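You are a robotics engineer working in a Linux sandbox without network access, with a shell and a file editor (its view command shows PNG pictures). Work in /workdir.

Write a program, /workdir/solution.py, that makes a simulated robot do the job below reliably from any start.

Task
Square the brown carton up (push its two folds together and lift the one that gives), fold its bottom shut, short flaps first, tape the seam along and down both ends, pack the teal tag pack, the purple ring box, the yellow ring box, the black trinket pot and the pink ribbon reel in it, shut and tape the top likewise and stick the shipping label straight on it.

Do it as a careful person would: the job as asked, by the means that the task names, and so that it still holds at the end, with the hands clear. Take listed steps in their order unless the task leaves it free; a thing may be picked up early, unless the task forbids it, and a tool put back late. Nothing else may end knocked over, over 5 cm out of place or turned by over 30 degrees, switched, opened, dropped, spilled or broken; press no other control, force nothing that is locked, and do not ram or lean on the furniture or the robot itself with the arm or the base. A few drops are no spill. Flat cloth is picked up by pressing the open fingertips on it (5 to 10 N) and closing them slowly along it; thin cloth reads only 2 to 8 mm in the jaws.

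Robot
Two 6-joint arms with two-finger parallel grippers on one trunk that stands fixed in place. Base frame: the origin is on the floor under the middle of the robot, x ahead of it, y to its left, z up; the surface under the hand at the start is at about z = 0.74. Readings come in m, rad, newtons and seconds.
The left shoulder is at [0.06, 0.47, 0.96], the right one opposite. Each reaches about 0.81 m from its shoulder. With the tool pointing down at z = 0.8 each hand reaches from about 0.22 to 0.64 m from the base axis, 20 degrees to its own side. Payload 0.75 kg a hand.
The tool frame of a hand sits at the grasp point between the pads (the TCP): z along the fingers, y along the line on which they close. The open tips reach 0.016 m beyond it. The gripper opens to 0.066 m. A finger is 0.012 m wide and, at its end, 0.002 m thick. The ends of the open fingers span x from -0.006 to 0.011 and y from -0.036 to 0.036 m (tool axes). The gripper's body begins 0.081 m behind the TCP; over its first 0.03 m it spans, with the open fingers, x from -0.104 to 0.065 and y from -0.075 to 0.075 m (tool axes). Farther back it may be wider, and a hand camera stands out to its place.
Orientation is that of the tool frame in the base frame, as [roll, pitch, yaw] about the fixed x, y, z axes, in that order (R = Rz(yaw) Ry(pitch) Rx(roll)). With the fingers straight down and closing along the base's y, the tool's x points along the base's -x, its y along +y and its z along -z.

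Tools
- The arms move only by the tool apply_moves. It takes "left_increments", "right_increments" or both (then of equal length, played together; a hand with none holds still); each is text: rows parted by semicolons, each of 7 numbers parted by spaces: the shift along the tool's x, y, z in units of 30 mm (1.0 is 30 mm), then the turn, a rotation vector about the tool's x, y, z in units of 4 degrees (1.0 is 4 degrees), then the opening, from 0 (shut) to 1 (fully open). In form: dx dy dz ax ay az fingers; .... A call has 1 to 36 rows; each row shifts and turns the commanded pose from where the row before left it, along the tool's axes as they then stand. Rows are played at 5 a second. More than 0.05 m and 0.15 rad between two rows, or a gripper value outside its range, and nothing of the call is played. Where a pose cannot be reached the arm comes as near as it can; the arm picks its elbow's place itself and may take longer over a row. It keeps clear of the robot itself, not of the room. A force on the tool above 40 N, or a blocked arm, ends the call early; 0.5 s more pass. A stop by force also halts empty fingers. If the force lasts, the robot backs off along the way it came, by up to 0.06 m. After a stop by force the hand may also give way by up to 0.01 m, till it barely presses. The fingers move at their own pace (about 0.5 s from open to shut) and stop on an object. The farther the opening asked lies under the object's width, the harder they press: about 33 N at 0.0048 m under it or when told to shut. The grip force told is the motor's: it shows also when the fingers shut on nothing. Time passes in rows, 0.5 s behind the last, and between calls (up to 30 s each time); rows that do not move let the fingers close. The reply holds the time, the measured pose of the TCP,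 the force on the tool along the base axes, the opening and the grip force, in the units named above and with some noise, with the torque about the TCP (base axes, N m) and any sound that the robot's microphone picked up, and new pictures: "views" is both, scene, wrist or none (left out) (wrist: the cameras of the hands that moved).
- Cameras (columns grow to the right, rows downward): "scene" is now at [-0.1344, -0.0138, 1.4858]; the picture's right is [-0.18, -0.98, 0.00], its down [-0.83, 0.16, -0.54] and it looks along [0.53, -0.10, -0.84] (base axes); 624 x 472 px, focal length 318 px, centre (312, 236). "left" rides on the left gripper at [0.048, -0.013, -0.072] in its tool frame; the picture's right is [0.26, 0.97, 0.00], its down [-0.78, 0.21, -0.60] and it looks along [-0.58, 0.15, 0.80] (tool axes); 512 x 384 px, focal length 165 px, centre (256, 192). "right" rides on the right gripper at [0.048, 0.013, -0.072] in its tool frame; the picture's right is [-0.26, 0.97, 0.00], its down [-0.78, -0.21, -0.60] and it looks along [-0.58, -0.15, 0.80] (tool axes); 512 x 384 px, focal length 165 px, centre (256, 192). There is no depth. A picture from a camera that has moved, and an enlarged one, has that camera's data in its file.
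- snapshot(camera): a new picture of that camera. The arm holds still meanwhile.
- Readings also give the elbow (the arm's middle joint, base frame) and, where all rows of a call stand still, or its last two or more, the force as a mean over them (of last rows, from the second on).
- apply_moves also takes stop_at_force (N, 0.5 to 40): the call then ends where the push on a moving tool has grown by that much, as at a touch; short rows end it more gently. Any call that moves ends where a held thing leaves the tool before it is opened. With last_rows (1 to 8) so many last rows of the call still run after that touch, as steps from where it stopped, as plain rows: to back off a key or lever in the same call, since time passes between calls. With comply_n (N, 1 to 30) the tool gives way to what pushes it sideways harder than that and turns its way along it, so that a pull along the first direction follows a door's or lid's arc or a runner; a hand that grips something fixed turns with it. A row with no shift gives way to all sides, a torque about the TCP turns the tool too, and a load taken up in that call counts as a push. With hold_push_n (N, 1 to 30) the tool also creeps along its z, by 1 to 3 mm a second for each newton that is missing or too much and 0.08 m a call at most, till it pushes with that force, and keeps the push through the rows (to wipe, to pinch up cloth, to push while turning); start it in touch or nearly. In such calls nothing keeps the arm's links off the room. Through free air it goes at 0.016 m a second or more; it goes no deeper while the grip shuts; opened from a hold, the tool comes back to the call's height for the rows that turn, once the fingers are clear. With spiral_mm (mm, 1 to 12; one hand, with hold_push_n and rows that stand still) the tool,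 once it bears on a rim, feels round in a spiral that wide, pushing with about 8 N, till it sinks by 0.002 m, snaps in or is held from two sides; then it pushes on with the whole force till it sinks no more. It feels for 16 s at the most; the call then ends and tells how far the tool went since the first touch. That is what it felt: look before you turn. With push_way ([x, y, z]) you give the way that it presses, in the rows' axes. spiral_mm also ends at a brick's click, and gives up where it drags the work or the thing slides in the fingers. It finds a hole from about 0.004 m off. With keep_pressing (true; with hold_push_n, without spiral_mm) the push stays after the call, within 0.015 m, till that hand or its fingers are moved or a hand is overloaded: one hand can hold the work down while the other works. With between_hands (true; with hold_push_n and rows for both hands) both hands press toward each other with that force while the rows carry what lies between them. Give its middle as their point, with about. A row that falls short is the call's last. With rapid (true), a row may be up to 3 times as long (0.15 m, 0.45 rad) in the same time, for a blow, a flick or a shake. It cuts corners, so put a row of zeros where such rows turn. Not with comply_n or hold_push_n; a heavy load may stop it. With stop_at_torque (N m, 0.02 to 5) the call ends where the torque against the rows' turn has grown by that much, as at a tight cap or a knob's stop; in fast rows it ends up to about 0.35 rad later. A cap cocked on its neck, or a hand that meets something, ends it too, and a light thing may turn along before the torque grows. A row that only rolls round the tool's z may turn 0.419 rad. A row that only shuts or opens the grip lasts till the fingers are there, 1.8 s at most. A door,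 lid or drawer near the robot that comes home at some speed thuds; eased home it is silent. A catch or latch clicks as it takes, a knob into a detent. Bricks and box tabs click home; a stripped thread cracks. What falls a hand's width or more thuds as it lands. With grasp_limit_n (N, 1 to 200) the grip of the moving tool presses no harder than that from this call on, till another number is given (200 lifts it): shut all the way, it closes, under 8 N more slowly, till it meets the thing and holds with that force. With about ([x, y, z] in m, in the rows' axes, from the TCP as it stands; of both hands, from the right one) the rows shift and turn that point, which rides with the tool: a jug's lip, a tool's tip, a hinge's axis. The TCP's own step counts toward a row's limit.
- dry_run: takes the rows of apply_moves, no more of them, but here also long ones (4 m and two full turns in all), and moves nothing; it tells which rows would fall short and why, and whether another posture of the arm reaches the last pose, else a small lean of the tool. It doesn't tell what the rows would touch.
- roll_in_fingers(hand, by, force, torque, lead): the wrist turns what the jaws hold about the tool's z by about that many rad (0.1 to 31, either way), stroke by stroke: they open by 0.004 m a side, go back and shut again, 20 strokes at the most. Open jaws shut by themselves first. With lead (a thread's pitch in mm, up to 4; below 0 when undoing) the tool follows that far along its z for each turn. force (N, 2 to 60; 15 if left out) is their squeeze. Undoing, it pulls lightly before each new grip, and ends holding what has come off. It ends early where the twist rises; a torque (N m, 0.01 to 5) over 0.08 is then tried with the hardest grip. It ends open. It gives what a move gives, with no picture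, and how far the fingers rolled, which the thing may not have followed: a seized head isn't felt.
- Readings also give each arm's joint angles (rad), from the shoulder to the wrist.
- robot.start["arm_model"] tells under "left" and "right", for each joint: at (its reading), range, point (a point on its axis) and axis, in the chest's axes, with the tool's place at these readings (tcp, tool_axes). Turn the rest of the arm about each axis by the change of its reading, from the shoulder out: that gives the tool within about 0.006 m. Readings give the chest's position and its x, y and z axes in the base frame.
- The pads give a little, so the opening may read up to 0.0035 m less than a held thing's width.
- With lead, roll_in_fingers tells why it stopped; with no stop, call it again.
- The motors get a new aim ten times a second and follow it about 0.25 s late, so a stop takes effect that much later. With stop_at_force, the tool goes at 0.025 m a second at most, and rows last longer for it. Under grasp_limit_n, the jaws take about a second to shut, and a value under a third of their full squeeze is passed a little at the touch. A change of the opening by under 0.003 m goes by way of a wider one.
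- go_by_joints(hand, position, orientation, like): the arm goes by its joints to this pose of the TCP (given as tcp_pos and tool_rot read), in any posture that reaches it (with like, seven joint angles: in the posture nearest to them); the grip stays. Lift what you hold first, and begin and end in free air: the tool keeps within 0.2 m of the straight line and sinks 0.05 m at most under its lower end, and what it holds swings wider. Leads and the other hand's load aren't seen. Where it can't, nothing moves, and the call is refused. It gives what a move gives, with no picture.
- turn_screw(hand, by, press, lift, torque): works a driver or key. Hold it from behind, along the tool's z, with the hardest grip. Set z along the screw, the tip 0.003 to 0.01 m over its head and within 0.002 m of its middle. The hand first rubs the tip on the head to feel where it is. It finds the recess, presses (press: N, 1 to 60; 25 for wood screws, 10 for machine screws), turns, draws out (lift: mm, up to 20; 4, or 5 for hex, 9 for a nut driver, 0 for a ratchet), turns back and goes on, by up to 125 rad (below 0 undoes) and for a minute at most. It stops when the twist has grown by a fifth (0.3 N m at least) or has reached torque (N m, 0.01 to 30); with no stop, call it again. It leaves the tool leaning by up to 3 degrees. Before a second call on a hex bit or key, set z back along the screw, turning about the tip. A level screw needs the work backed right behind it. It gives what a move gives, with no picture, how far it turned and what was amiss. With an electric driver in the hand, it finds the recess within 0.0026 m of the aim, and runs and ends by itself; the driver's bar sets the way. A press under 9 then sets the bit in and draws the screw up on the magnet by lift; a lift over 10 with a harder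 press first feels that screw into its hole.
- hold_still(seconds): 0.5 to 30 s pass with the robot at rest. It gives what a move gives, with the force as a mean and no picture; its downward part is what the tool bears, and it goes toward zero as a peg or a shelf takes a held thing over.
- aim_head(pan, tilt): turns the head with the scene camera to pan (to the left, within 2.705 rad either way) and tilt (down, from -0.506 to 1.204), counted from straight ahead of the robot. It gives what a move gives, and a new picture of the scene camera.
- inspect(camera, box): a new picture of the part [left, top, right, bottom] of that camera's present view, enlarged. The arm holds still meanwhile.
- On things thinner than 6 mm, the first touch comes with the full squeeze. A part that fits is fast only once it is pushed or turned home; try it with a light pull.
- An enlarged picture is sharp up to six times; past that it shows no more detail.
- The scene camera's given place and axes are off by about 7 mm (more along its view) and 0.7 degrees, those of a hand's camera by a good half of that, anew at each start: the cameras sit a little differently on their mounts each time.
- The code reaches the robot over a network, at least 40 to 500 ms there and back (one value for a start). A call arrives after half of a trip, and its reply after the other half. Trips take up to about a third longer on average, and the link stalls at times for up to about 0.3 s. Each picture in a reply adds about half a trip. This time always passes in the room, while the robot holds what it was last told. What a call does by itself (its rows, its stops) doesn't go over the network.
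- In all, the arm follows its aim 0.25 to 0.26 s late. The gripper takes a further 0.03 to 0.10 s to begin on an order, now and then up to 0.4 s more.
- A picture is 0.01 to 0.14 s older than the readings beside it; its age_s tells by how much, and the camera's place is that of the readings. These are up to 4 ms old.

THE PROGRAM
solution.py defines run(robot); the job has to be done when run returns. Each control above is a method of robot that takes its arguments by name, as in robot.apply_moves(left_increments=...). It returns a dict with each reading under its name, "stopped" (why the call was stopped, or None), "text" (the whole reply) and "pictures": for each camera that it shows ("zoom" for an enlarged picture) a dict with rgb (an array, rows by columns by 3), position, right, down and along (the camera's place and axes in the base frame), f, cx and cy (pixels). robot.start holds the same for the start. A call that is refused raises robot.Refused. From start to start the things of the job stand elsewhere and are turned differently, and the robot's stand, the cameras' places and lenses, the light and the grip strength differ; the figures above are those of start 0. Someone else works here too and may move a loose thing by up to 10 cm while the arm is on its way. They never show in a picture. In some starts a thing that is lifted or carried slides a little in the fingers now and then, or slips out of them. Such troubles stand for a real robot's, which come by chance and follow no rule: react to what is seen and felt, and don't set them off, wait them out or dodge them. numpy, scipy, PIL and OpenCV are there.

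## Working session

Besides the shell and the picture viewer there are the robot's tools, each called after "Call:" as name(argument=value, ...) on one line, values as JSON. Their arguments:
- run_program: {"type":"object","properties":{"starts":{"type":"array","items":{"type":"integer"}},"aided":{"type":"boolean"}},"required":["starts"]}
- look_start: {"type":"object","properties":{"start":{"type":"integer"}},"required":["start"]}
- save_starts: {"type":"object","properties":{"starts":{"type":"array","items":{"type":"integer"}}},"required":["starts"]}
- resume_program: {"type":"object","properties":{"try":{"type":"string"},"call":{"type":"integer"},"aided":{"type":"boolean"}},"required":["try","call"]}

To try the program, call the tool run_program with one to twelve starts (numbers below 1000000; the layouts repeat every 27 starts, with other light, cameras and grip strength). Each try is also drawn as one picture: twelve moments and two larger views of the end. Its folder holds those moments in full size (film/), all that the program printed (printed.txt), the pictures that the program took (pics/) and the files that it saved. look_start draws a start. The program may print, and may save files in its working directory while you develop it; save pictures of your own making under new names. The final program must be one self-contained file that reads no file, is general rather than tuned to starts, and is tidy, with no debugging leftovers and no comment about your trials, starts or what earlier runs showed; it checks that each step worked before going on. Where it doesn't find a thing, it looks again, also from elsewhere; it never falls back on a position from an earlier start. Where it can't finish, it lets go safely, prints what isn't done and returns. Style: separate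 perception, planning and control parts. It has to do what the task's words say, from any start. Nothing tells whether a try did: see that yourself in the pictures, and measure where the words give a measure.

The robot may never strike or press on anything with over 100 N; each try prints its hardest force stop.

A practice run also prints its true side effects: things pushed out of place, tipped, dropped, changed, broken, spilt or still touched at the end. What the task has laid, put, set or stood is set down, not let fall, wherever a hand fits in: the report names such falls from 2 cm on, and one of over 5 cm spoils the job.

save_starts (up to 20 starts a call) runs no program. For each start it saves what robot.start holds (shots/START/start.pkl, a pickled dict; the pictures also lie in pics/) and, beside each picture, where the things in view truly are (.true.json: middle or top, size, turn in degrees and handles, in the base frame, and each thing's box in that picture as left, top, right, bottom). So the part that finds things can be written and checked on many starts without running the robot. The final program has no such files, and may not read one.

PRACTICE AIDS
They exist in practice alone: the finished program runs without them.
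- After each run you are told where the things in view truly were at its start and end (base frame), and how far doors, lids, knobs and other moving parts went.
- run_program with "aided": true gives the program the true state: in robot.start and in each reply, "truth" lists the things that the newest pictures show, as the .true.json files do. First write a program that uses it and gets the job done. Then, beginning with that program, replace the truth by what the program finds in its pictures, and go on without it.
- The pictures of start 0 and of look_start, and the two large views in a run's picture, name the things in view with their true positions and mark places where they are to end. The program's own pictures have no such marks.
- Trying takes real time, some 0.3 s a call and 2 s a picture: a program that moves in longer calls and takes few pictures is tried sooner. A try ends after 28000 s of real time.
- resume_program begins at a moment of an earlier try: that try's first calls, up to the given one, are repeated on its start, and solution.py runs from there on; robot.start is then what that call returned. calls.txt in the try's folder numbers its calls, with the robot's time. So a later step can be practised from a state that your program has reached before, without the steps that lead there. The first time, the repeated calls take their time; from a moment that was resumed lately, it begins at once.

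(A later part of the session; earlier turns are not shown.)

Call:
run_program(starts=[7,0,1,10], aided=true)

```text
start 7: the program ran to its end; ended at 413 s after 182 calls; force stops 0; side effects: none; picture: runs/070_start7/film.png
truly, at the start (base frame, m): brown carton middle [0.419, -0.052, 0.742], turned -85.0 degrees; teal tag pack middle [0.54, 0.212, 0.76], turned -90.0 degrees; brown carton inside top [0.379, -0.055, 0.818], turned -85.0 degrees; purple ring box middle [0.369, 0.262, 0.768], turned -90.0 degrees; yellow ring box middle [0.369, 0.162, 0.768], turned -90.0 degrees; black trinket pot middle [0.456, 0.262, 0.771], turned -90.0 degrees; pink ribbon reel middle [0.456, 0.162, 0.761], turned -90.0 degrees; shipping label middle [0.66, 0.194, 0.815], turned -89.0 degrees; brown carton left bottom flap middle [0.336, -0.023, 0.748], turned to 0.0 degrees (shut 90.0, open 0.0); brown carton front bottom flap middle [0.335, -0.058, 0.742], turned to 0.0 degrees (shut 90.0, open 0.0); black work board middle [0.454, 0.212, 0.744], turned -90.0 degrees; brown carton left wall middle [0.416, -0.017, 0.748], turned to 2.0 degrees (shut 90.0, open 0.0); brown carton back bottom flap middle [0.347, -0.208, 0.751], turned to 0.0 degrees (shut 90.0, open 0.0); brown carton back wall middle [0.431, -0.201, 0.751], turned to 178.0 degrees (shut 90.0, open 0.0); brown carton left top flap middle [0.496, -0.01, 0.748], turned to 0.0 degrees (shut 90.0, open 0.0); brown carton front top flap middle [0.502, -0.045, 0.742], turned to 0.0 degrees (shut 90.0, open 0.0)
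truly, at the end (base frame, m): brown carton middle [0.364, -0.025, 0.861], turned 175.0 degrees; teal tag pack middle [0.54, 0.212, 0.76], turned -90.0 degrees; brown carton inside top [0.358, -0.102, 0.901], turned 175.0 degrees; purple ring box middle [0.369, 0.262, 0.768], turned -90.0 degrees; yellow ring box middle [0.369, 0.162, 0.768], turned -90.0 degrees; black trinket pot middle [0.456, 0.262, 0.771], turned -90.0 degrees; pink ribbon reel middle [0.456, 0.162, 0.761], turned -90.0 degrees; shipping label middle [0.66, 0.194, 0.815], turned -89.0 degrees; brown carton back wall middle [0.346, -0.178, 0.861], turned to 92.3 degrees (shut 90.0, open 0.0); brown carton back bottom flap middle [0.348, -0.149, 0.932], turned to 49.7 degrees (shut 90.0, open 0.0); red tape gun middle [0.535, -0.416, 0.769], turned -1.0 degrees; brown carton back top flap middle [0.346, -0.177, 0.778], turned to 0.6 degrees (shut 90.0, open 0.0); brown carton right bottom flap middle [0.281, -0.096, 0.904], turned to 88.6 degrees (shut 90.0, open 0.0)
truly, parts that move: brown carton left bottom flap turns from 90 (shut) to 0 (open) degrees: 0 at the start, -46.7 to 122.8 on the way, 88.7 at the end; brown carton front bottom flap turns from 90 (shut) to 0 (open) degrees: 0 at the start, -66.2 to 90.5 on the way, 52.9 at the end; brown carton left wall turns from 90 (shut) to 0 (open) degrees: 2 at the start, 2 to 135 on the way, 87.7 at the end; brown carton back bottom flap turns from 90 (shut) to 0 (open) degrees: 0 at the start, -99 to 90.3 on the way, 49.7 at the end; brown carton back wall turns from 90 (shut) to 0 (open) degrees: 178 at the start, 45 to 178 on the way, 92.3 at the end; brown carton left top flap turns from 90 (shut) to 0 (open) degrees: 0 at the start,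 -1.3 to 0 on the way, -1.3 at the end; brown carton front top flap turns from 90 (shut) to 0 (open) degrees: 0 at the start, 0 to 16.3 on the way, 4.1 at the end; brown carton back top flap turns from 90 (shut) to 0 (open) degrees: 0 at the start, -2.5 to 3.8 on the way, 0.6 at the end
NOT DONE: halted in step 3

start 0: the program ran to its end; ended at 258 s after 118 calls; force stops 0; side effects: none; picture: runs/070_start0/film.png
truly, at the start (base frame, m): brown carton middle [0.386, -0.152, 0.742], turned -96.0 degrees; teal tag pack middle [0.49, 0.112, 0.76], turned -90.0 degrees; brown carton inside top [0.346, -0.148, 0.818], turned -96.0 degrees; purple ring box middle [0.319, 0.162, 0.768], turned -90.0 degrees; yellow ring box middle [0.319, 0.062, 0.768], turned -90.0 degrees; black trinket pot middle [0.406, 0.162, 0.771], turned -90.0 degrees; pink ribbon reel middle [0.406, 0.062, 0.761], turned -90.0 degrees; shipping label middle [0.627, 0.111, 0.815], turned -84.0 degrees; black work board middle [0.404, 0.112, 0.744], turned -90.0 degrees; brown carton left wall middle [0.389, -0.117, 0.748], turned to 2.0 degrees (shut 90.0, open 0.0); brown carton back wall middle [0.37, -0.301, 0.751], turned to 178.0 degrees (shut 90.0, open 0.0); brown carton front bottom flap middle [0.302, -0.143, 0.742], turned to 0.0 degrees (shut 90.0, open 0.0); brown carton left bottom flap middle [0.31, -0.109, 0.748], turned to 0.0 degrees (shut 90.0, open 0.0); brown carton back bottom flap middle [0.286, -0.292, 0.751], turned to 0.0 degrees (shut 90.0, open 0.0); brown carton front top flap middle [0.469, -0.161, 0.742], turned to 0.0 degrees (shut 90.0, open 0.0); brown carton left top flap middle [0.469, -0.126, 0.748], turned to 0.0 degrees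 (shut 90.0, open 0.0)
truly, at the end (base frame, m): brown carton middle [0.431, -0.405, 0.861], turned -171.0 degrees; teal tag pack middle [0.49, 0.112, 0.76], turned -90.0 degrees; brown carton inside top [0.443, -0.481, 0.901], turned -171.0 degrees; purple ring box middle [0.319, 0.162, 0.768], turned -90.0 degrees; yellow ring box middle [0.319, 0.062, 0.768], turned -90.0 degrees; black trinket pot middle [0.406, 0.162, 0.771], turned -90.0 degrees; pink ribbon reel middle [0.406, 0.062, 0.761], turned -90.0 degrees; shipping label middle [0.627, 0.111, 0.815], turned -84.0 degrees; brown carton right bottom flap middle [0.272, -0.48, 0.941], turned to -1.2 degrees (shut 90.0, open 0.0); brown carton back bottom flap middle [0.335, -0.524, 0.945], turned to -1.1 degrees (shut 90.0, open 0.0); brown carton right wall middle [0.273, -0.481, 0.861], turned to 40.3 degrees (shut 90.0, open 0.0); brown carton back wall middle [0.335, -0.523, 0.861], turned to 139.7 degrees (shut 90.0, open 0.0); brown carton front bottom flap middle [0.431, -0.405, 0.945], turned to 0.0 degrees (shut 90.0, open 0.0); brown carton right top flap middle [0.273, -0.481, 0.782], turned to 1.3 degrees (shut 90.0, open 0.0); brown carton back top flap middle [0.335, -0.523, 0.778], turned to -0.3 degrees (shut 90.0, open 0.0); brown carton left bottom flap middle [0.503, -0.456, 0.939], turned to -20.8 degrees (shut 90.0, open 0.0)
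truly, parts that move: brown carton left wall turns from 90 (shut) to 0 (open) degrees: 2 at the start, 2 to 51.9 on the way, 40.3 at the end; brown carton back wall turns from 90 (shut) to 0 (open) degrees: 178 at the start, 128.1 to 178 on the way, 139.7 at the end; brown carton front bottom flap turns from 90 (shut) to 0 (open) degrees: 0 at the start, -0.2 to 0.1 on the way, 0 at the end; brown carton left bottom flap turns from 90 (shut) to 0 (open) degrees: 0 at the start, -47.9 to 0 on the way, -20.8 at the end; brown carton back bottom flap turns from 90 (shut) to 0 (open) degrees: 0 at the start, -6.1 to 3.5 on the way, -1.1 at the end; brown carton front top flap turns from 90 (shut) to 0 (open) degrees: 0 at the start, 0 to 2.5 on the way, 1.1 at the end; brown carton left top flap turns from 90 (shut) to 0 (open) degrees: 0 at the start, -1.1 to 0 on the way, -1 at the end; brown carton back top flap turns from 90 (shut) to 0 (open) degrees: 0 at the start, -2.2 to 0 on the way, -0.3 at the end
solution.py:807: RuntimeWarning: divide by zero encountered in divide
  x, y = (float(centre) + float(self.picture.f) * side / z for centre, side in zip(self.picture.centre, (x, y)))
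solution.py:757: RuntimeWarning: invalid value encountered in cast
  return np.take(table, ((way * height + y.astype(int)) * width + x.astype(int)) * inside) * inside
NOT DONE: halted in step 2

start 1: the program ran to its end; ended at 273 s after 131 calls; force stops 0; side effects: carton right is still touched; picture: runs/070_start1/film.png
truly, at the start (base frame, m): brown carton middle [0.441, -0.111, 0.742], turned -62.0 degrees; teal tag pack middle [0.533, 0.158, 0.76], turned -90.0 degrees; brown carton inside top [0.406, -0.13, 0.818], turned -62.0 degrees; purple ring box middle [0.362, 0.207, 0.768], turned -90.0 degrees; yellow ring box middle [0.362, 0.107, 0.768], turned -90.0 degrees; black trinket pot middle [0.449, 0.208, 0.771], turned -90.0 degrees; pink ribbon reel middle [0.449, 0.108, 0.761], turned -90.0 degrees; shipping label middle [0.657, 0.11, 0.815], turned -68.0 degrees; brown carton left bottom flap middle [0.354, -0.118, 0.748], turned to 0.0 degrees (shut 90.0, open 0.0); brown carton front bottom flap middle [0.367, -0.151, 0.742], turned to 0.0 degrees (shut 90.0, open 0.0); brown carton left wall middle [0.424, -0.08, 0.748], turned to 2.0 degrees (shut 90.0, open 0.0); brown carton left top flap middle [0.495, -0.043, 0.748], turned to 0.0 degrees (shut 90.0, open 0.0); black work board middle [0.447, 0.158, 0.744], turned -90.0 degrees; brown carton front top flap middle [0.515, -0.072, 0.742], turned to 0.0 degrees (shut 90.0, open 0.0); brown carton back bottom flap middle [0.437, -0.283, 0.751], turned to 0.0 degrees (shut 90.0, open 0.0); brown carton back wall middle [0.511, -0.244, 0.751], turned to 178.0 degrees (shut 90.0, open 0.0)
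truly, at the end (base frame, m): brown carton middle [0.384, -0.418, 0.884], turned -170.0 degrees; teal tag pack middle [0.533, 0.158, 0.76], turned -90.0 degrees; brown carton inside top [0.386, -0.492, 0.93], turned -170.0 degrees; purple ring box middle [0.362, 0.207, 0.768], turned -90.0 degrees; yellow ring box middle [0.362, 0.107, 0.768], turned -90.0 degrees; black trinket pot middle [0.449, 0.208, 0.771], turned -90.0 degrees; pink ribbon reel middle [0.449, 0.108, 0.761], turned -90.0 degrees; shipping label middle [0.657, 0.11, 0.815], turned -68.0 degrees; brown carton back bottom flap middle [0.261, -0.524, 0.945], turned to -1.2 degrees (shut 90.0, open 0.0); brown carton right bottom flap middle [0.206, -0.485, 0.925], turned to -0.9 degrees (shut 90.0, open 0.0); brown carton back wall middle [0.281, -0.528, 0.864], turned to 144.2 degrees (shut 90.0, open 0.0); brown carton right wall middle [0.226, -0.49, 0.848], turned to 35.8 degrees (shut 90.0, open 0.0); brown carton front bottom flap middle [0.364, -0.414, 0.965], turned to -0.1 degrees (shut 90.0, open 0.0); brown carton left bottom flap middle [0.429, -0.462, 0.978], turned to -19.5 degrees (shut 90.0, open 0.0); brown carton right top flap middle [0.246, -0.494, 0.771], turned to 0.7 degrees (shut 90.0, open 0.0); brown carton back top flap middle [0.302, -0.533, 0.783], turned to -0.9 degrees (shut 90.0, open 0.0)
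truly, parts that move: brown carton left bottom flap turns from 90 (shut) to 0 (open) degrees: 0 at the start, -45.2 to 0 on the way, -19.5 at the end; brown carton front bottom flap turns from 90 (shut) to 0 (open) degrees: 0 at the start, -0.2 to 0.1 on the way, -0.1 at the end; brown carton left wall turns from 90 (shut) to 0 (open) degrees: 2 at the start, 2 to 51.3 on the way, 35.8 at the end; brown carton left top flap turns from 90 (shut) to 0 (open) degrees: 0 at the start, -1.4 to 0 on the way, -0.1 at the end; brown carton front top flap turns from 90 (shut) to 0 (open) degrees: 0 at the start, 0 to 2.4 on the way, 1.3 at the end; brown carton back bottom flap turns from 90 (shut) to 0 (open) degrees: 0 at the start, -6.3 to 3 on the way, -1.2 at the end; brown carton back wall turns from 90 (shut) to 0 (open) degrees: 178 at the start, 128.7 to 178 on the way, 144.2 at the end; brown carton back top flap turns from 90 (shut) to 0 (open) degrees: 0 at the start, -2.5 to 0 on the way, -0.9 at the end
solution.py:807: RuntimeWarning: divide by zero encountered in divide
  x, y = (float(centre) + float(self.picture.f) * side / z for centre, side in zip(self.picture.centre, (x, y)))
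solution.py:757: RuntimeWarning: invalid value encountered in cast
  return np.take(table, ((way * height + y.astype(int)) * width + x.astype(int)) * inside) * inside
NOT DONE: halted in step 2

start 10: the program ran to its end; ended at 296 s after 119 calls; force stops 0; side effects: none; picture: runs/070_start10/film.png
truly, at the start (base frame, m): brown carton middle [0.37, -0.15, 0.742], turned -64.0 degrees; teal tag pack middle [0.326, 0.082, 0.76], turned 176.0 degrees; brown carton inside top [0.334, -0.168, 0.818], turned -64.0 degrees; purple ring box middle [0.388, 0.249, 0.768], turned 176.0 degrees; yellow ring box middle [0.288, 0.256, 0.768], turned 176.0 degrees; black trinket pot middle [0.381, 0.162, 0.771], turned 176.0 degrees; pink ribbon reel middle [0.282, 0.169, 0.761], turned 176.0 degrees; shipping label middle [0.57, 0.075, 0.815], turned -117.0 degrees; brown carton left bottom flap middle [0.282, -0.154, 0.748], turned to 0.0 degrees (shut 90.0, open 0.0); black work board middle [0.332, 0.168, 0.744], turned 176.0 degrees; brown carton left wall middle [0.354, -0.119, 0.748], turned to 2.0 degrees (shut 90.0, open 0.0); brown carton front bottom flap middle [0.294, -0.187, 0.742], turned to 0.0 degrees (shut 90.0, open 0.0); brown carton left top flap middle [0.426, -0.084, 0.748], turned to 0.0 degrees (shut 90.0, open 0.0); brown carton front top flap middle [0.445, -0.113, 0.742], turned to 0.0 degrees (shut 90.0, open 0.0); brown carton back bottom flap middle [0.36, -0.322, 0.751], turned to 0.0 degrees (shut 90.0, open 0.0); brown carton back wall middle [0.436, -0.285, 0.751], turned to 178.0 degrees (shut 90.0, open 0.0)
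truly, at the end (base frame, m): brown carton middle [0.447, -0.413, 0.861], turned -172.0 degrees; teal tag pack middle [0.326, 0.082, 0.76], turned 176.0 degrees; brown carton inside top [0.458, -0.489, 0.901], turned -172.0 degrees; purple ring box middle [0.388, 0.249, 0.768], turned 176.0 degrees; yellow ring box middle [0.288, 0.256, 0.768], turned 176.0 degrees; black trinket pot middle [0.381, 0.162, 0.771], turned 176.0 degrees; pink ribbon reel middle [0.282, 0.169, 0.761], turned 176.0 degrees; shipping label middle [0.57, 0.075, 0.815], turned -117.0 degrees; brown carton right bottom flap middle [0.277, -0.475, 0.941], turned to -1.1 degrees (shut 90.0, open 0.0); brown carton back bottom flap middle [0.329, -0.51, 0.945], turned to -1.1 degrees (shut 90.0, open 0.0); brown carton right wall middle [0.278, -0.475, 0.861], turned to 29.8 degrees (shut 90.0, open 0.0); brown carton back wall middle [0.329, -0.509, 0.861], turned to 150.2 degrees (shut 90.0, open 0.0); brown carton front bottom flap middle [0.447, -0.413, 0.945], turned to -0.0 degrees (shut 90.0, open 0.0); brown carton right top flap middle [0.278, -0.476, 0.782], turned to 1.3 degrees (shut 90.0, open 0.0); brown carton back top flap middle [0.329, -0.51, 0.778], turned to -0.7 degrees (shut 90.0, open 0.0); brown carton left bottom flap middle [0.504, -0.454, 0.94], turned to -14.1 degrees (shut 90.0, open 0.0)
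truly, parts that move: brown carton left bottom flap turns from 90 (shut) to 0 (open) degrees: 0 at the start, -43.9 to 0 on the way, -14.1 at the end; brown carton left wall turns from 90 (shut) to 0 (open) degrees: 2 at the start, 2 to 49.9 on the way, 29.8 at the end; brown carton front bottom flap turns from 90 (shut) to 0 (open) degrees: 0 at the start, -0.2 to 0.1 on the way, -0 at the end; brown carton left top flap turns from 90 (shut) to 0 (open) degrees: 0 at the start, -0.4 to 0 on the way, -0.4 at the end; brown carton front top flap turns from 90 (shut) to 0 (open) degrees: 0 at the start, 0 to 2.5 on the way, 1.1 at the end; brown carton back bottom flap turns from 90 (shut) to 0 (open) degrees: 0 at the start, -6 to 3 on the way, -1.1 at the end; brown carton back wall turns from 90 (shut) to 0 (open) degrees: 178 at the start, 130.1 to 178 on the way, 150.2 at the end; brown carton back top flap turns from 90 (shut) to 0 (open) degrees: 0 at the start, -1.6 to 0 on the way, -0.7 at the end
NOT DONE: halted in step 2
```

```bash
cd /workdir; for s in 7 0 1 10; do echo "=== $s"; sed -n '/== step 2/,$p' runs/070_start$s/log.txt | cut -c1-210; done
```

```text
=== 7
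== step 2 call 37 t 33 
  SEE lying 0.416 -0.053 -86 sh3 fl [0 0 0 0] q0.59 | err [-3. -1. -0.] 
  short [array([8., 4., 0.]), array([2., 4., 1.])]
  short [array([4., 4., 0.]), array([-1.,  4.,  1.])]
  short [array([4., 4., 1.]), array([-1.,  3., -0.])]
  [dragged] l e[-2. -3.  0.] F[ 2. -3.  8.] w0.2 | r e[ 1. -2. -1.] F[4. 3. 7.] w0.0 lw=2 bw=178
  touch {'left': (0.4), 'right': (-1.0)} {'left': 28, 'right': 15}
calibration 2116 [198 179 169 171 209 202 195 161  71 139  63 138 128  33  60] 0.0008 0.8
== step 2 call 50 t 73 
  SEE lying 0.444 -0.065 -89 sh2 fl [0 0 0 0] q0.59 | err [-3. -2. -0.] lw=2 bw=178
  [under 0] r e[-5.  3. -1.] F[-4. -3.  3.] w66.3 lw=2 bw=178
== step 2 call 63 t 102 
  SEE lying 0.445 -0.063 -89 sh3 fl [  0   0   0 -20] q0.60 | err [-2. -0. -0.] lw=2 lbf=-22 bw=178
  [under] r e[ 2. -6. -2.] F[-4. -5.  1.] w66.3 lbf=-21 bw=178 lw=2
  [lifted] l e[ 2. -2.  0.] F[-3.  4. 21.] w0.3 | r e[ 1. -5. -3.] F[ 1. -2. -4.] w66.3 lbf=-21 bw=130 lw=50
== step 2 call 76 t 130 
  SEE lying 0.452 -0.066 -91 sh16 fl [0 0 0 0] q0.57 | err [-2. -1. -0.] lbf=-21 bw=165 lw=15
== step 2 call 85 t 151 
  SEE lying 0.453 -0.075 -90 sh27 fl [  0   0   0 -20] q0.57 | err [-2. -1. -0.] lbf=-21 lw=27 bw=153
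  pinch [2.7]
  SEE upended 0.413 -0.122 -8 sh30 fl [-20   2   3   1] q0.46 | err [ -3. -16.  -0.] bbf=-3 bw=159 rw=21 btf=-2 lbf=-21
Trying again, as a move was stopped: stopped in row 6 (left hand): the held thing left the tool; the commanded pose is now the measured one.
== step 2 call 104 t 203 
  SEE upended 0.408 -0.110 -4 sh34 fl [-12   2  -6 -24] q0.58 | err [-1. -3. -0.] bbf=-3 bw=145 rw=35
  pinch [2.9, 7.8]
== step 2 call 120 t 245 
  SEE upended 0.360 -0.097 0 sh92 fl [-36   2 -54 -28] q0.66 | err [-1. -3. -0.] fbf=-35 bbf=-55 bw=88 rw=92 lbf=-21
== step 3 call 121 t 245 
  SEE upended 0.360 -0.097 0 sh92 fl [-36   9 -55 -28] q0.63 | err [-2. -3. -0.] fbf=-35 bbf=-55 bw=88 rw=92 lbf=-21
== step 3 call 128 t 267 
  SEE upended 0.357 -0.099 -1 sh82 fl [-37  61 -55  38] q0.56 | err [-8. -2. -0.] rbf=39 lbf=38 fbf=-35 rw=79 bbf=-54 lw=79 bw=101
== step 3 call 135 t 285 
  SEE upended 0.353 -0.101 -2 sh84 fl [-36  49 -67  39] q0.67 | err [-1. -2. -0.] rbf=44 lbf=43 fbf=-35 rw=84 lw=84 bbf=-54 bw=96
== step 3 call 142 t 302 
  SEE upended 0.357 -0.101 -1 sh88 fl [-36  69 -56  43] q0.66 | err [-2. -3. -0.] rbf=68 lbf=68 rw=87 fbf=-35 lw=87 bbf=-54 bw=93
== step 3 call 149 t 319 
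  SEE upended 0.357 -0.102 -1 sh88 fl [-36  71 -59  43] q0.64 | err [-2. -3. -0.] rbf=71 lbf=72 fbf=-35 rw=87 lw=87 bbf=-54 bw=93
== step 3 call 156 t 336 
  SEE upended 0.357 -0.103 -1 sh89 fl [-37  71 -55  85] q0.63 | err [-2. -3. -0.] rbf=71 lbf=73 fbf=-35 rw=88 lw=88 bbf=-54 bw=92
  [wedged] r e[-1. -3. -7.] F[1. 0. 3.] w46.0 bw=93 fbf=-35 bbf=-54 rbf=96 lbf=99 rw=87 lw=87
  [closed] l e[ 2. -1.  3.] F[ 0.  0. 16.] w65.9 fbf=90 bw=93 rbf=97 lbf=99 bbf=-54 btf=2 rw=87 lw=87
  [closed] r e[4. 1. 3.] F[-2. -1. 14.] w65.8 bbf=90 fbf=90 rbf=90 bw=92 lbf=90 rw=88 lw=88 btf=-2
  SEE upended 0.360 -0.100 -0 sh86 fl [ 1 95 88 45] q0.55 | err [-2. -1.  1.] rbf=90 rw=88 bbf=90 fbf=90 bw=92 lbf=90
Trying again, as the long flaps are not seen to be shut.
NOT DONE: halted in step 3
== step 3 call 182 t 412 end
=== 0
== step 2 call 37 t 27 
  SEE lying 0.387 -0.153 -97 sh3 fl [0 0 0 0] q0.62 | err [ 1. -1. -0.] bw=178
  short [array([ 8.,  4., -0.]), array([ 5.,  4., -0.])]
  short [array([2., 1., 0.]), array([-1.,  1.,  0.])]
  short [array([3., 2., 0.]), array([-2.,  1., -0.])]
  [dragged] l e[-1. -2.  2.] F[ 3. -6.  8.] w0.0 | r e[ 4. -1.  2.] F[4. 2. 7.] w0.0 lw=2 bw=178
  touch {'left': (2.1), 'right': (2.5)} {'left': 36, 'right': 15}
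calibration 1900 [160 155  95 141 196 170 145 154  73 146  89 166 111  44  55] 0.0007 0.8
== step 2 call 48 t 56 
  SEE lying 0.442 -0.135 -89 sh4 fl [0 0 0 0] q0.56 | err [-0.  1. -0.] lw=2 bw=178
  [under 0] r e[-4.  2. -1.] F[-6. -4.  3.] w65.9 lw=2 bw=178
== step 2 call 62 t 90 
  SEE lying 0.443 -0.135 -89 sh4 fl [  0   0   0 -20] q0.58 | err [ 1.  1. -0.] lw=2 lbf=-22 bw=178
  [under] r e[ 0. -3.  0.] F[ 1. -4.  2.] w65.9 lbf=-21 bw=178 lw=2
  [lifted] l e[ 1. -1.  0.] F[-2.  3. 17.] w0.1 | r e[ 1. -3. -1.] F[ 1. -2. -3.] w65.9 lbf=-21 bw=130 lw=50
== step 2 call 76 t 121 
  SEE lying 0.444 -0.136 -90 sh18 fl [0 0 0 0] q0.52 | err [-4.  0. -0.] lbf=-21 bw=166 lw=14
== step 2 call 85 t 140 
  SEE lying 0.445 -0.148 -88 sh31 fl [  0   0   0 -20] q0.57 | err [ 1. -1. -0.] lbf=-21 lw=30 bw=150
  pinch [2.4]
Trying again, as the carton is not to be seen.
== step 2 call 106 t 204 
Trying again, as the carton is not to be seen.
NOT DONE: halted in step 2
== step 2 call 118 t 258 end
=== 1
== step 2 call 37 t 28 
  SEE lying 0.445 -0.108 -62 sh3 fl [ 0  0  0 -1] q0.60 | err [ 4.  3. -0.] 
  short [array([15., 12., -0.]), array([-9.,  7., -1.])]
  short [array([3., 3., 1.]), array([ 2., -1., -1.])]
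  short [array([2., 2., 0.]), array([ 1., -1., -0.])]
  [dragged] l e[-2. -3.  0.] F[ 1. -3.  6.] w0.2 | r e[-2.  1. -0.] F[-5. -2. 13.] w0.3 lw=2 bw=178
  touch {'left': (0.1), 'right': (0.2)} {'left': 28, 'right': 15}
calibration 892 [127  79 111  61  79  67 121  39  16  61   6  61  31  26   7] 0.0007 1.3
== step 2 call 50 t 65 
  SEE lying 0.452 -0.090 -81 sh3 fl [0 0 0 0] q0.58 | err [ 4.  4. -0.] lw=2 bw=178
  short [array([ 7.,  5., -0.]), array([-4.,  5., -0.])]
  short [array([7., 4., 0.]), array([-2.,  5., -0.])]
  short [array([7., 5., 0.]), array([-3.,  5., -0.])]
  [dragged] l e[-4. -3.  0.] F[ 2. -6.  5.] w0.2 | r e[ 6. -2.  0.] F[4. 1. 5.] w0.3 lw=2 bw=178
  touch {'left': (0.1), 'right': (0.4)} {'left': 28, 'right': 15}
calibration 892 [127  79 111  61  79  67 121  39  16  61   6  61  31  26   7] 0.0007 1.3
== step 2 call 61 t 80 
  SEE lying 0.443 -0.090 -85 sh3 fl [0 0 0 0] q0.59 | err [ 3.  4. -0.] lw=2 bw=178
  [under 0] r e[-4.  2. -2.] F[-4. -3.  2.] w66.0 lw=2 bw=178
== step 2 call 74 t 107 
  SEE lying 0.448 -0.089 -85 sh4 fl [  0   0   0 -19] q0.61 | err [ 4.  5. -0.] lw=2 lbf=-21 bw=178
  [under] r e[ 0. -7. -2.] F[-2. -4.  0.] w66.1 lbf=-20 bw=178 lw=2
  [lifted] l e[ 1. -1. -0.] F[-3.  6. 18.] w0.0 | r e[ 3. -3. -1.] F[ 1. -2. -5.] w66.1 lbf=-20 bw=129 lw=51
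== step 2 call 87 t 132 
  SEE lying 0.453 -0.092 -85 sh17 fl [0 0 0 0] q0.57 | err [ 1.  3. -0.] lbf=-20 bw=165 lw=15
== step 2 call 96 t 152 
  SEE lying 0.458 -0.101 -85 sh29 fl [  0   0   0 -19] q0.59 | err [ 4.  3. -0.] lbf=-20 lw=28 bw=152
  pinch [2.6]
Trying again, as the carton is not to be seen.
  #116 heard: thud
== step 2 call 117 t 220 
Trying again, as the carton is not to be seen.
NOT DONE: halted in step 2
== step 2 call 131 t 273 end
=== 10
== step 2 call 37 t 35 
  SEE lying 0.370 -0.151 -65 sh4 fl [ 0  0  0 -1] q0.59 | err [-0. -1. -0.] bw=178
  short [array([32., 21., -0.]), array([-11.,  15.,   0.])]
  short [array([-2.,  3., -1.]), array([-2., -0.,  0.])]
  short [array([-5., -4.,  0.]), array([ 3., -7., -0.])]
  [dragged] l e[7. 2. 2.] F[ 5. -4.  7.] w0.1 | r e[-3.  7.  1.] F[-6.  1. 15.] w0.0 lw=2 bw=178
  touch {'left': (2.0), 'right': (1.2)} {'left': 28, 'right': 15}
calibration 1211 [ 75 123  50 108  49 157  79 108   6 146   9 157  83  22  39] 0.0007 1.7
== step 2 call 50 t 80 
  SEE lying 0.445 -0.109 -92 sh3 fl [0 0 0 0] q0.57 | err [ 1. -1. -0.] lw=2 bw=178
  [under 0] r e[-5.  1. -1.] F[-6. -5.  6.] w65.8 lw=2 bw=178
== step 2 call 64 t 116 
  SEE lying 0.451 -0.109 -90 sh4 fl [  0   0   0 -18] q0.59 | err [ 1. -1. -0.] lw=2 lbf=-20 bw=178
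  [under] r e[ 0. -5. -1.] F[-1. -5.  6.] w65.8 lbf=-19 bw=178 lw=2
  [lifted] l e[-1. -2. -0.] F[-4.  3. 18.] w0.1 | r e[ 1. -5. -2.] F[ 0. -3. -3.] w65.8 lbf=-14 bw=130 lw=50
== step 2 call 78 t 151 
  SEE lying 0.460 -0.115 -93 sh16 fl [0 0 0 0] q0.61 | err [ 1. -3. -0.] lbf=-14 bw=165 lw=15
== step 2 call 87 t 174 
  SEE lying 0.461 -0.124 -92 sh30 fl [  0   0   0 -12] q0.57 | err [ 2. -3. -0.] lw=29 lbf=-14 bw=151
  pinch [2.5]
Trying again, as the carton is not to be seen.
== step 2 call 107 t 245 
Trying again, as the carton is not to be seen.
NOT DONE: halted in step 2
== step 2 call 119 t 296 end
```

View /workdir/runs/070_start0/film.png

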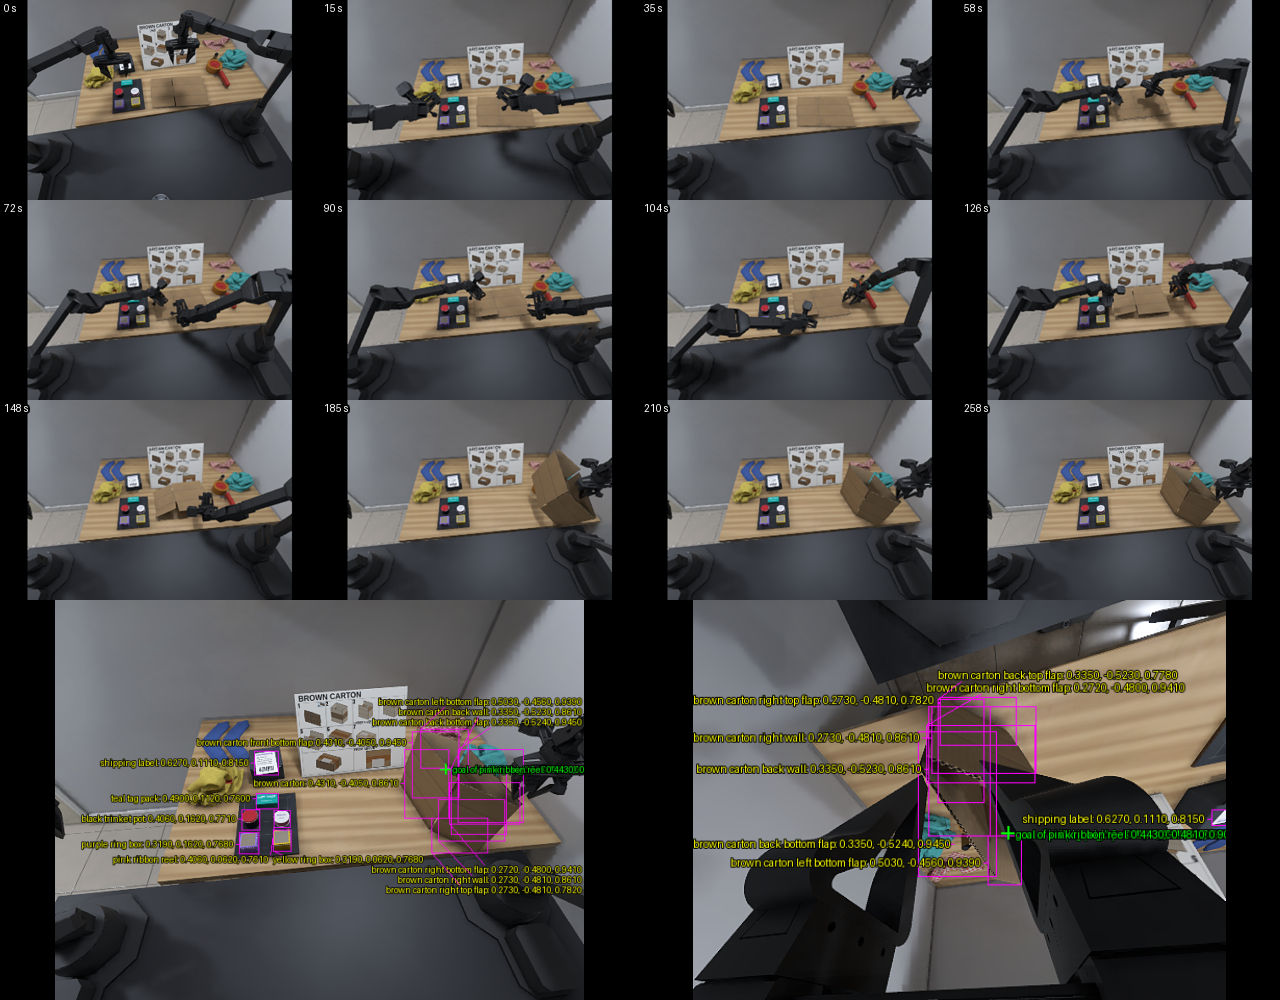

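```bash
cd /workdir; cat src/d_edges.py src/e_things.py | head -380; sed -n 272,290p src/p_job.py
```

```text
# ======================================================================================
# Perception: laying wire figures of things on the edges in a picture
# ======================================================================================

class Figure:
    """Lines to be seen (pairs of ends), and the panels (corner and two sides) that may hide them."""

    def __init__(self, lines=(), panels=()):
        self.lines, self.panels = np.reshape(lines, (-1, 2, 3)), np.reshape(panels, (-1, 3, 3))

    def __add__(self, other):
        return Figure(np.r_[self.lines, other.lines], np.r_[self.panels, other.panels])

    def placed(self, frame):
        return Figure(frame.at(self.lines), self.panels @ frame.R.T + np.outer((1, 0, 0), frame.p))

    @classmethod
    def panel(cls, corner, a, b, sides=4):
        ends = [corner, corner + b, corner + a + b, corner + a, corner]
        return cls(list(zip(ends, ends[1:]))[:sides], [corner, a, b])

    @classmethod
    def oblong(cls, length, width, height):
        return cls(cls.panel(vec(-length / 2, -width / 2, height), length * X, width * Y).lines)

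    @classmethod
    def block(cls, low, high):
        sides, figure = np.diag(high - low), cls()
        for k in range(3):
            a, b = sides[k - 1], sides[k - 2]
            figure += cls.panel(low, a, b, sides=0) + cls.panel(high, -a, -b, sides=0)
            figure += cls([(corner, corner + sides[k]) for corner in (low, low + a, low + b, low + a + b)])
        return figure

    @classmethod
    def ring(cls, centre, radius):
        ends = [centre + radius * heading(angle) for angle in np.linspace(0, 2 * math.pi, 25)]
        return cls(list(zip(ends, ends[1:])))

    @classmethod
    def drum(cls, centre, radius, half):
        low, high = cls.ring(centre - half * Z, radius), cls.ring(centre + half * Z, radius)
        return low + high + cls(panels=[(a, b - a, 2 * half * Z) for a, b in low.lines])

    def stations(self, spacing):
        """Evenly spread places on the lines, as (line, share of its length)."""
        counts = np.maximum(1, np.round(np.linalg.norm(self.lines[:, 1] - self.lines[:, 0], axis=1) / spacing))
        return np.repeat(np.arange(len(counts)), counts.astype(int)), np.concatenate([(np.arange(n) + 0.5) / n for n in counts])

    def points(self, stations):
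        line, share = stations
        return self.lines[line, 0] + share[:, None] * (self.lines[line, 1] - self.lines[line, 0])

    def hides(self, points, eye):
        corner, a, b = self.panels.transpose(1, 0, 2)
        normal = np.cross(a, b)
        normal /= np.linalg.norm(normal, axis=1, keepdims=True)
        front, behind = ((eye - corner) * normal).sum(1), ((corner - points[:, None]) * normal).sum(2)
        through = (front * behind > 0) & (np.abs(behind) > 0.0025)
        hit = eye + (points - eye)[:, None] * (front / np.where(through, front + behind, 1))[..., None] - corner
        for side in (a, b):
            through &= np.abs((hit * side).sum(2) / (side * side).sum(1) - 0.5) < 0.51
        return through.any(1)

    def distance(self, points):
        """How near the points come to the panels."""
        corner, a, b = self.panels.transpose(1, 0, 2)
        off = points[:, None] - corner
        for side in (a, b):
            off = off - side * np.clip((off * side).sum(2) / (side * side).sum(1), 0, 1)[..., None]
        return np.linalg.norm(off, axis=2).min()


class Edges:
    """How plainly (0 to 1) a picture shows a straight edge, by direction and pixel."""

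    WAYS, FAINT, CHANCE = 12, 0.07, 0.25

    def __init__(self, picture, unknown=None):
        self.picture = picture
        logs = cv2.GaussianBlur(np.log(picture.rgb.astype(np.float32) + 15), (0, 0), 0.8)
        right, down = cv2.Sobel(logs, -1, 1, 0, scale=0.35), cv2.Sobel(logs, -1, 0, 1, scale=0.35)
        steps = []
        for angle in np.arange(self.WAYS) * math.pi / self.WAYS:
            run = np.round(5 * heading(angle)[:2]).astype(int)
            line = cv2.line(np.zeros((11, 11), np.float32), 5 - run, 5 + run, 1)
            step = cv2.filter2D(down * math.cos(angle) - right * math.sin(angle), -1, line / line.sum())
            steps.append(cv2.transform(step * step, np.ones((1, 3), np.float32)))
        peak = cv2.dilate(np.max(steps, 0), np.ones((3, 3))) + 1e-9
        self.sharp = np.square(steps) / (peak * (peak + self.FAINT ** 2))
        self.known = np.ones(self.sharp.shape, bool) & (True if unknown is None else ~unknown)

    def spread(self, pixels):
        """The map with each edge widened by so many pixels a side, less what chance gives."""
        size = 2 * round(pixels) + 1
        return self.known * np.array([cv2.blur(cv2.dilate(way, np.ones((size, size))), (size, size)) - self.CHANCE
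                                      for way in self.sharp])

    def read(self, table, x, y, tangents):
        """The table's values at the pixels, for edges in these directions; nought outside the picture."""
        way = np.round(np.arctan2(tangents[..., 1], tangents[..., 0]) * self.WAYS / math.pi).astype(int) % self.WAYS
        height, width = self.known.shape[1:]
        inside = (x >= 0) & (x < width) & (y >= 0) & (y < height)
        return np.take(table, ((way * height + y.astype(int)) * width + x.astype(int)) * inside) * inside


class Match:
    """The values for which a shape (a function from values to a Figure) lies best on a picture's edges."""

    STEP, SPACING = 0.005, 0.007

    def __init__(self, edges, shape, guess, doubt):
        self.edges, self.picture, self.shape = edges, edges.picture, shape
        self.guess, self.doubt = np.array(guess, float), np.array(doubt, float)
        self.values = self.guess.copy()
        figure = shape(self.guess)
        self.stations = figure.stations(self.SPACING)
        self.scale = self.picture.f / self.picture.pose.local(figure.lines.mean((0, 1)))[2]
        self.size = np.linalg.norm(np.ptp(figure.lines.reshape(-1, 3), axis=0)) / 2
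        self.wide = edges.spread(0.6 * self.STEP * self.scale)
        self.quality = self.score = 0.0

    def view(self, values):
        """The figure's points, their lines' directions in the picture, and how much each point counts.

        Points that fall together in the picture share one count.
        """
        figure = self.shape(values)
        points, ends = figure.points(self.stations), figure.lines[self.stations[0]]
        run = self.picture.pixels(ends[:, 1]) - self.picture.pixels(ends[:, 0])
        tangents = run / (np.linalg.norm(run, axis=1, keepdims=True) + 1e-9)
        seen = ~figure.hides(points, self.picture.pose.p)
        pixels = self.picture.pixels(points[seen]) / (self.SPACING * self.scale)
        pairs = spatial.cKDTree(np.c_[pixels, 2 * tangents[seen] ** 2]).query_pairs(0.7, output_type='ndarray')
        weight = np.zeros(len(points))
        weight[seen] = 1 / (1 + np.bincount(pairs.ravel(), minlength=seen.sum()))
        return points, tangents, weight

    def rough(self, values):
        points, tangents, weight = self.view(values)
        return self.edges.read(self.wide, *self.picture.pixels(points).T, tangents) @ weight

    def places(self, reach, swing, count):
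        """The best few values that differ from the guess by a level shift and a turn (the first three values)."""
        steps = np.arange(-round(reach / self.STEP), round(reach / self.STEP) + 1) * self.STEP
        shifts = np.stack(np.meshgrid(steps, steps, [0], indexing='ij'), -1) @ self.picture.pose.R
        turns = np.linspace(-swing, swing, 1 + 2 * math.ceil(swing / min(0.2, 2 * self.STEP / self.size)))
        scores = []
        for angle in turns:
            points, tangents, weight = self.view(self.guess + angle * np.eye(len(self.guess))[2])
            used = np.flatnonzero(weight)[::1 + np.count_nonzero(weight) // 200]
            local = self.picture.pose.local(points[used]).T.astype(np.float32)[:, None, None]
            x, y, z = local + np.moveaxis(shifts, -1, 0).astype(np.float32)
            x, y = (float(centre) + float(self.picture.f) * side / z for centre, side in zip(self.picture.centre, (x, y)))
            scores.append(self.edges.read(self.wide, x, y, tangents[used]) @ weight[used] * weight.sum() / weight[used].sum())
        scores = np.array(scores)
        peaks = np.argwhere(scores == ndimage.maximum_filter(scores, 5))
        best = peaks[np.argsort(-scores[tuple(peaks.T)])[:count]]
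        return [np.r_[self.guess[:3] + (steps[i], steps[j], turns[k]), self.guess[3:]] for k, i, j in best
                if scores.max() - scores[k, i, j] <= 0.25 * abs(scores.max())]

    def scan(self, values, index, options):
        """The values with one of them set to the best of its options."""
        trials = np.tile(values, (len(options), 1))
        trials[:, index] = options
        offs = (options - self.guess[index]) / self.doubt[index]
        return trials[np.argmax([self.rough(trial) for trial in trials] - 0.3 * offs ** 2)]

    def refine(self, values):
        """Draw the lines onto the nearest edges, looking less and less far to their sides."""
        sides = np.arange(-12, 12.1, 0.5)
        for window in np.geomspace(max(2.0, self.STEP * self.scale), 1.5, 12):
            points, tangents, weight = self.view(values)
            pixels, normals = self.picture.pixels(points), tangents[:, ::-1] * (-1, 1)
            weight = weight * self.edges.read(self.edges.known, *pixels.T, tangents)
            found = self.edges.read(self.edges.sharp, *(pixels.T[..., None] + normals.T[..., None] * sides), tangents[:, None])
            pull = found * np.exp(-0.5 * (sides / window) ** 2)
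            miss = pull @ sides / (pull.sum(1) + 1e-6)
            trust = np.sqrt(weight * pull.max(1)) / (2 * window)
            slopes = np.transpose([((self.picture.pixels(self.shape(values + step).points(self.stations)) - pixels) * normals).sum(1)
                                   for step in 1e-3 * np.diag(self.doubt)]) / 1e-3
            change = np.linalg.lstsq(np.r_[slopes * trust[:, None], np.eye(len(values))],
                                     np.r_[1.3 * miss * trust, (self.guess - values) / self.doubt], rcond=None)[0]
            values = values + change * self.doubt
        plain = (found * np.exp(-0.5 * (sides / max(2.0, 0.002 * self.scale)) ** 2)).max(1)
        return values, (plain - Edges.CHANCE) @ weight, plain @ weight / (weight.sum() + 10)

    def solve(self, starts=None, scanned=None):
        """Refine from each start, trying the options in {index: options} on the way, and keep the best."""
        results = []
        for values in [self.guess] if starts is None else starts:
            for _ in range(2 if scanned else 1):
                for index, options in (scanned or {}).items():
                    values = self.scan(values, index, options)
                values, score, quality = self.refine(values)
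            results.append((values, score, quality))
        self.values, self.score, self.quality = max(results, key=lambda result: result[1])
        return self


# ======================================================================================
# Perception: the things of the job
# ======================================================================================

CARD, FLAP = 0.0034, 0.075
HALF_LENGTH, HALF_WIDTH = 0.11, 0.075
HALF_HEIGHTS = (0.0455, 0.042)  # of the long and the short walls
MOUTH = Pose((0, 0, 0.0445))  # amid the upper creases, from amid the walls


def tube_figure(shear, upper, lower, out):
    """The carton about the middle of its walls: left, near, right and far wall, each with two flaps."""
    slant = HALF_WIDTH * heading(rad(shear))
    corners = [slant + HALF_LENGTH * X, slant - HALF_LENGTH * X, -slant - HALF_LENGTH * X, -slant + HALF_LENGTH * X]
    figure = Figure()
    for k, corner in enumerate(corners):
        side, half = corners[(k + 1) % 4] - corner, HALF_HEIGHTS[k % 2]
        along = unit(side)
        outward = vec(along[1], -along[0], 0)
        figure += Figure.panel(corner + out * outward + half * Z, -2 * half * Z, side, sides=3)
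        for up, angle in ((Z, upper[k]), (-Z, lower)):
            way, face = up * cos(angle) - outward * sin(angle), outward * cos(angle) + up * sin(angle)
            figure += Figure.panel(corner + 0.003 * along + half * up + out * face, side - 0.006 * along, FLAP * way, sides=3)
    return figure


class Carton:
    """The carton as it is seen or expected.

    It is lying (on its front wall, whose middle is at x, y; the yaw points to the right fold), upended (standing on
    its top flaps), on end or upright; the yaw is then that of the seam. The shear is the angle between its walls,
    and the upper flaps count from straight, inward positive, both in degrees. Lying, the far flap is the upper left one.
    """

    HEIGHTS = {'upended': 0.1205, 'on end': 0.1135, 'upright': 0.049}  # of the walls' middle
    FIELDS = ('x', 'y', 'yaw', 'shear', 'left', 'near', 'right', 'far')

    def __init__(self, stance, x, y, yaw, shear=90, left=0, near=0, right=0, far=0):
        self.stance, self.x, self.y, self.yaw, self.shear = stance, x, y, yaw, shear
        self.left, self.near, self.right, self.far = left, near, right, far

    def but(self, **changes):
        return Carton(**{**vars(self), **changes})

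    def at(self, place):
        return self.but(x=place.p[0], y=place.p[1], yaw=place.yaw)

    @property
    def values(self):
        return [getattr(self, field) for field in self.FIELDS]

    @property
    def place(self):
        return level(self.x, self.y, self.yaw)

    @property
    def walls(self):
        """The frame amid the walls, with x along the seam and z toward the flaps that are being worked on."""
        if self.stance == 'lying':
            middle = (HALF_WIDTH * cos(self.shear), 0, CARD + HALF_WIDTH * sin(self.shear))
            return self.place @ Pose(middle, np.column_stack([-X, -Z, -Y]))
        return self.place @ Pose(self.HEIGHTS[self.stance] * Z, turn(Y, rad(90 if self.stance == 'on end' else 0)))

    @property
    def mouth(self):
        return self.walls @ MOUTH

    @property
    def figure(self):
        return tube_figure(self.shear, self.values[4:], 90 if self.stance == 'upright' else 0,
                           CARD if self.stance == 'lying' else CARD / 2).placed(self.walls)

    def is_at(self, place, distance, degrees):
        shift, angle = self.place.gap(place)
        return shift < distance and angle < rad(degrees)


def robot_pixels(picture):
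    """Where the picture is dark and grey, as the arms are."""
    rgb = cv2.GaussianBlur(picture.rgb.astype(np.float32), (0, 0), 1.0)
    grey = ((rgb[..., 0] < 1.2 * rgb[..., 2] + 4) & (rgb.max(2) < 110)).astype(np.uint8)
    return cv2.dilate(cv2.morphologyEx(grey, cv2.MORPH_OPEN, np.ones((7, 7))), np.ones((7, 7))) > 0


def carton_match(edges, guess, doubts):
    return Match(edges, lambda values: Carton(guess.stance, *values).figure, guess.values, (0.1, 0.1, 0.4, *doubts))


def flap_lift(edges, carton):
    """The angle of the lying carton's upper left flap: the first edge that is met from its crease on."""
    for angle in range(-45, 0):
        ends = edges.picture.pixels(carton.but(far=angle).figure.lines[-5])
        if edges.read(edges.sharp, *np.linspace(*ends, 40).T, ends[1] - ends[0]).mean() > 0.45:
            return angle
    return 0


def find_carton(picture, guesses, reach, swing):
    """The carton that fits the picture best, within reach of one of the guesses, and the quality of that fit."""
    edges, results = Edges(picture, robot_pixels(picture)), []
    for guess in guesses:
        if guess.stance == 'lying':
            doubts, scanned = (15, 0.1, 0.1, 0.1, 5), {3: np.arange(0, 60, 3.0)}
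        elif guess.stance == 'on end':
            doubts, scanned = (2, 0.1, 0.1, 0.1, 0.1), {}
        else:
            doubts, scanned = (20, 25, 25, 25, 25), {index: np.arange(-75, 96, 5.0) for index in (4, 5, 6, 7)}
            if guess.stance == 'upended':
                scanned = {3: np.arange(18, 120, 4.0), **scanned}
        match = carton_match(edges, guess, doubts)
        match.solve(match.places(reach, swing, 3), scanned)
        found = Carton(guess.stance, *match.values)
        results.append((match.score, found.but(far=flap_lift(edges, found)) if guess.stance == 'lying' else found, match.quality))
        note(match)  # DEV
    return max(results, key=lambda result: result[0])[1:]


def carton_now(picture, carton):
    """The carton where the picture shows it, if it was moved as a whole; else where it was."""
    match = carton_match(Edges(picture, robot_pixels(picture)), carton, [1] * 5)
    score = match.solve().score
    near = match.values
    match.solve(match.places(0.12, rad(30), 2))
    note(match, 'stay %.0f' % score)  # DEV
    return Carton(carton.stance, *(match.values if match.score > 1.2 * score + 5 else near))


def tape_cover(picture, mouth):
    """The shares of the seam and of the near wall's upper part that are under tape."""
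    top = grid(mouth @ Pose((0, 0, CARD)), (-0.104, 0.105), (-0.06, 0.061), 0.002)
    wall = grid(mouth @ Pose((-HALF_LENGTH - CARD / 2, 0, 0), turn(Y, rad(90))), (0.01, 0.037), (-0.06, 0.061), 0.002)
    aside, shares = np.abs(np.arange(-30, 31)) * 0.002, []
    for points in (top, wall):
        rgb = cv2.blur(picture.sample(points).astype(np.float32), (3, 1)) + 5
        blue = np.log(rgb[..., 2] / rgb[..., 0])
        taped = blue < np.median(blue[aside > 0.042]) - 0.12
        shares.append(np.mean(taped[(aside > 0.003) & (aside < 0.011)].mean(0) > 0.7))
        print('  tape', (blue[aside < 0.011].mean(0) - np.median(blue[aside > 0.042]))[::8].round(2), 'across', np.flatnonzero(taped.mean(1) > 0.5)[[0, -1]] * 2 - 60 if (taped.mean(1) > 0.5).any() else None)  # DEV
    return shares


COLOURS = {'teal': (37, 172, 162), 'purple': (168, 129, 222), 'yellow': (230, 197, 60), 'red': (196, 48, 57),
           'white': (235, 228, 224), 'grey': (153, 138, 122)}


def likeness(rgb, colour):
    """How much (0 to 1) white-balanced pixels have the named colour, in light or in some shade."""
    ratios = np.log(rgb + 20) - np.log(np.array(COLOURS[colour]) + 20)
    light = ratios.mean(-1)
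    cast = np.linalg.norm(ratios - light[..., None], axis=-1)
    plain = colour in ('white', 'grey')
    return np.exp(-(cast / (0.12 if plain else 0.3)) ** 2 - (light / (0.3 if plain else 0.7)) ** 2).astype(np.float32)


def band_mean(values, inner, outer):
    """The mean over a ring about each cell."""
    distance = np.hypot(*np.mgrid[-int(outer):int(outer) + 1, -int(outer):int(outer) + 1])
    band = ((distance >= inner) & (distance <= outer)).astype(np.float32)
    return cv2.filter2D(values, -1, band / band.sum())


def fit_rigid(edges, figure, guess, reach, swing):
    """The frame near the guess in which a figure that stands level fits best, and the quality of that fit."""
    match = Match(edges, lambda values: figure.placed(level(*values, guess.p[2])),
                  (*guess.p[:2], guess.yaw), (reach + 0.01, reach + 0.01, swing + 0.001))
    match.solve(match.places(reach, swing, 2))
    note(match, quiet=True)  # DEV
    return level(*match.values, guess.p[2]), match.quality


class Thing:
    """A rigid thing that stands level, known by its figure and by a patch of colour on its top, over its frame's origin."""

    def __init__(self, name, figure, height, radius, middle, rim, slack, swing):
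        self.name, self.figure, self.height = name, figure, height
        self.radius, self.middle, self.rim = radius, middle, rim
        self.slack, self.swing = slack, swing  # how far the thing may be from the patch, and turned from the base axes

    def patches(self, picture, centre, reach):
        """Places with the one colour in the middle, the other at the rim and none of it beyond: (strength, point)."""
        self.carton = self.carton.but(shear=31)

    def stand_up(self):
        """Take the lying carton by its upper long flap and stand it on its top flaps. The hand keeps its hold."""
        d, carton = self.driver, self.carton
        grip = flap_grip(carton, 'right', 0, 33).shifted(0.002 * Z)
        before = grip.shifted(0.004 * Z - 0.037 * carton.place.R[:, 1])
        d.glide({'left': PARKED * MIRROR['left'], 'right': before.shifted(0.07 * Z)}, opening=0.05)
        self.confirm_carton()
        d.go({'right': before})
        d.go({'right': grip}, speed=0.05)
        spot = carton.mouth.local(grip.p)
        d.move({'right': [(Pose(tipped(carton, tilt).at(spot), grip.R), opening)
                          for tilt, opening in ((4, 0.03), (9, 0.016), (14, 0.007), (16, SHUT))]}, speed=0.08, rest=2)
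        self.check_pinch(['right'])
        held = carton.mouth.inv() @ flap_grip(carton, 'right', 3)
        path = [mouth @ held for mouth in raising(carton, self.places.shearing)]
        d.move({'right': path}, speed=0.1)
        self.carton = Carton('upended', 0, 0, 0, carton.shear + 4, far=carton.far).at(self.places.shearing)
```

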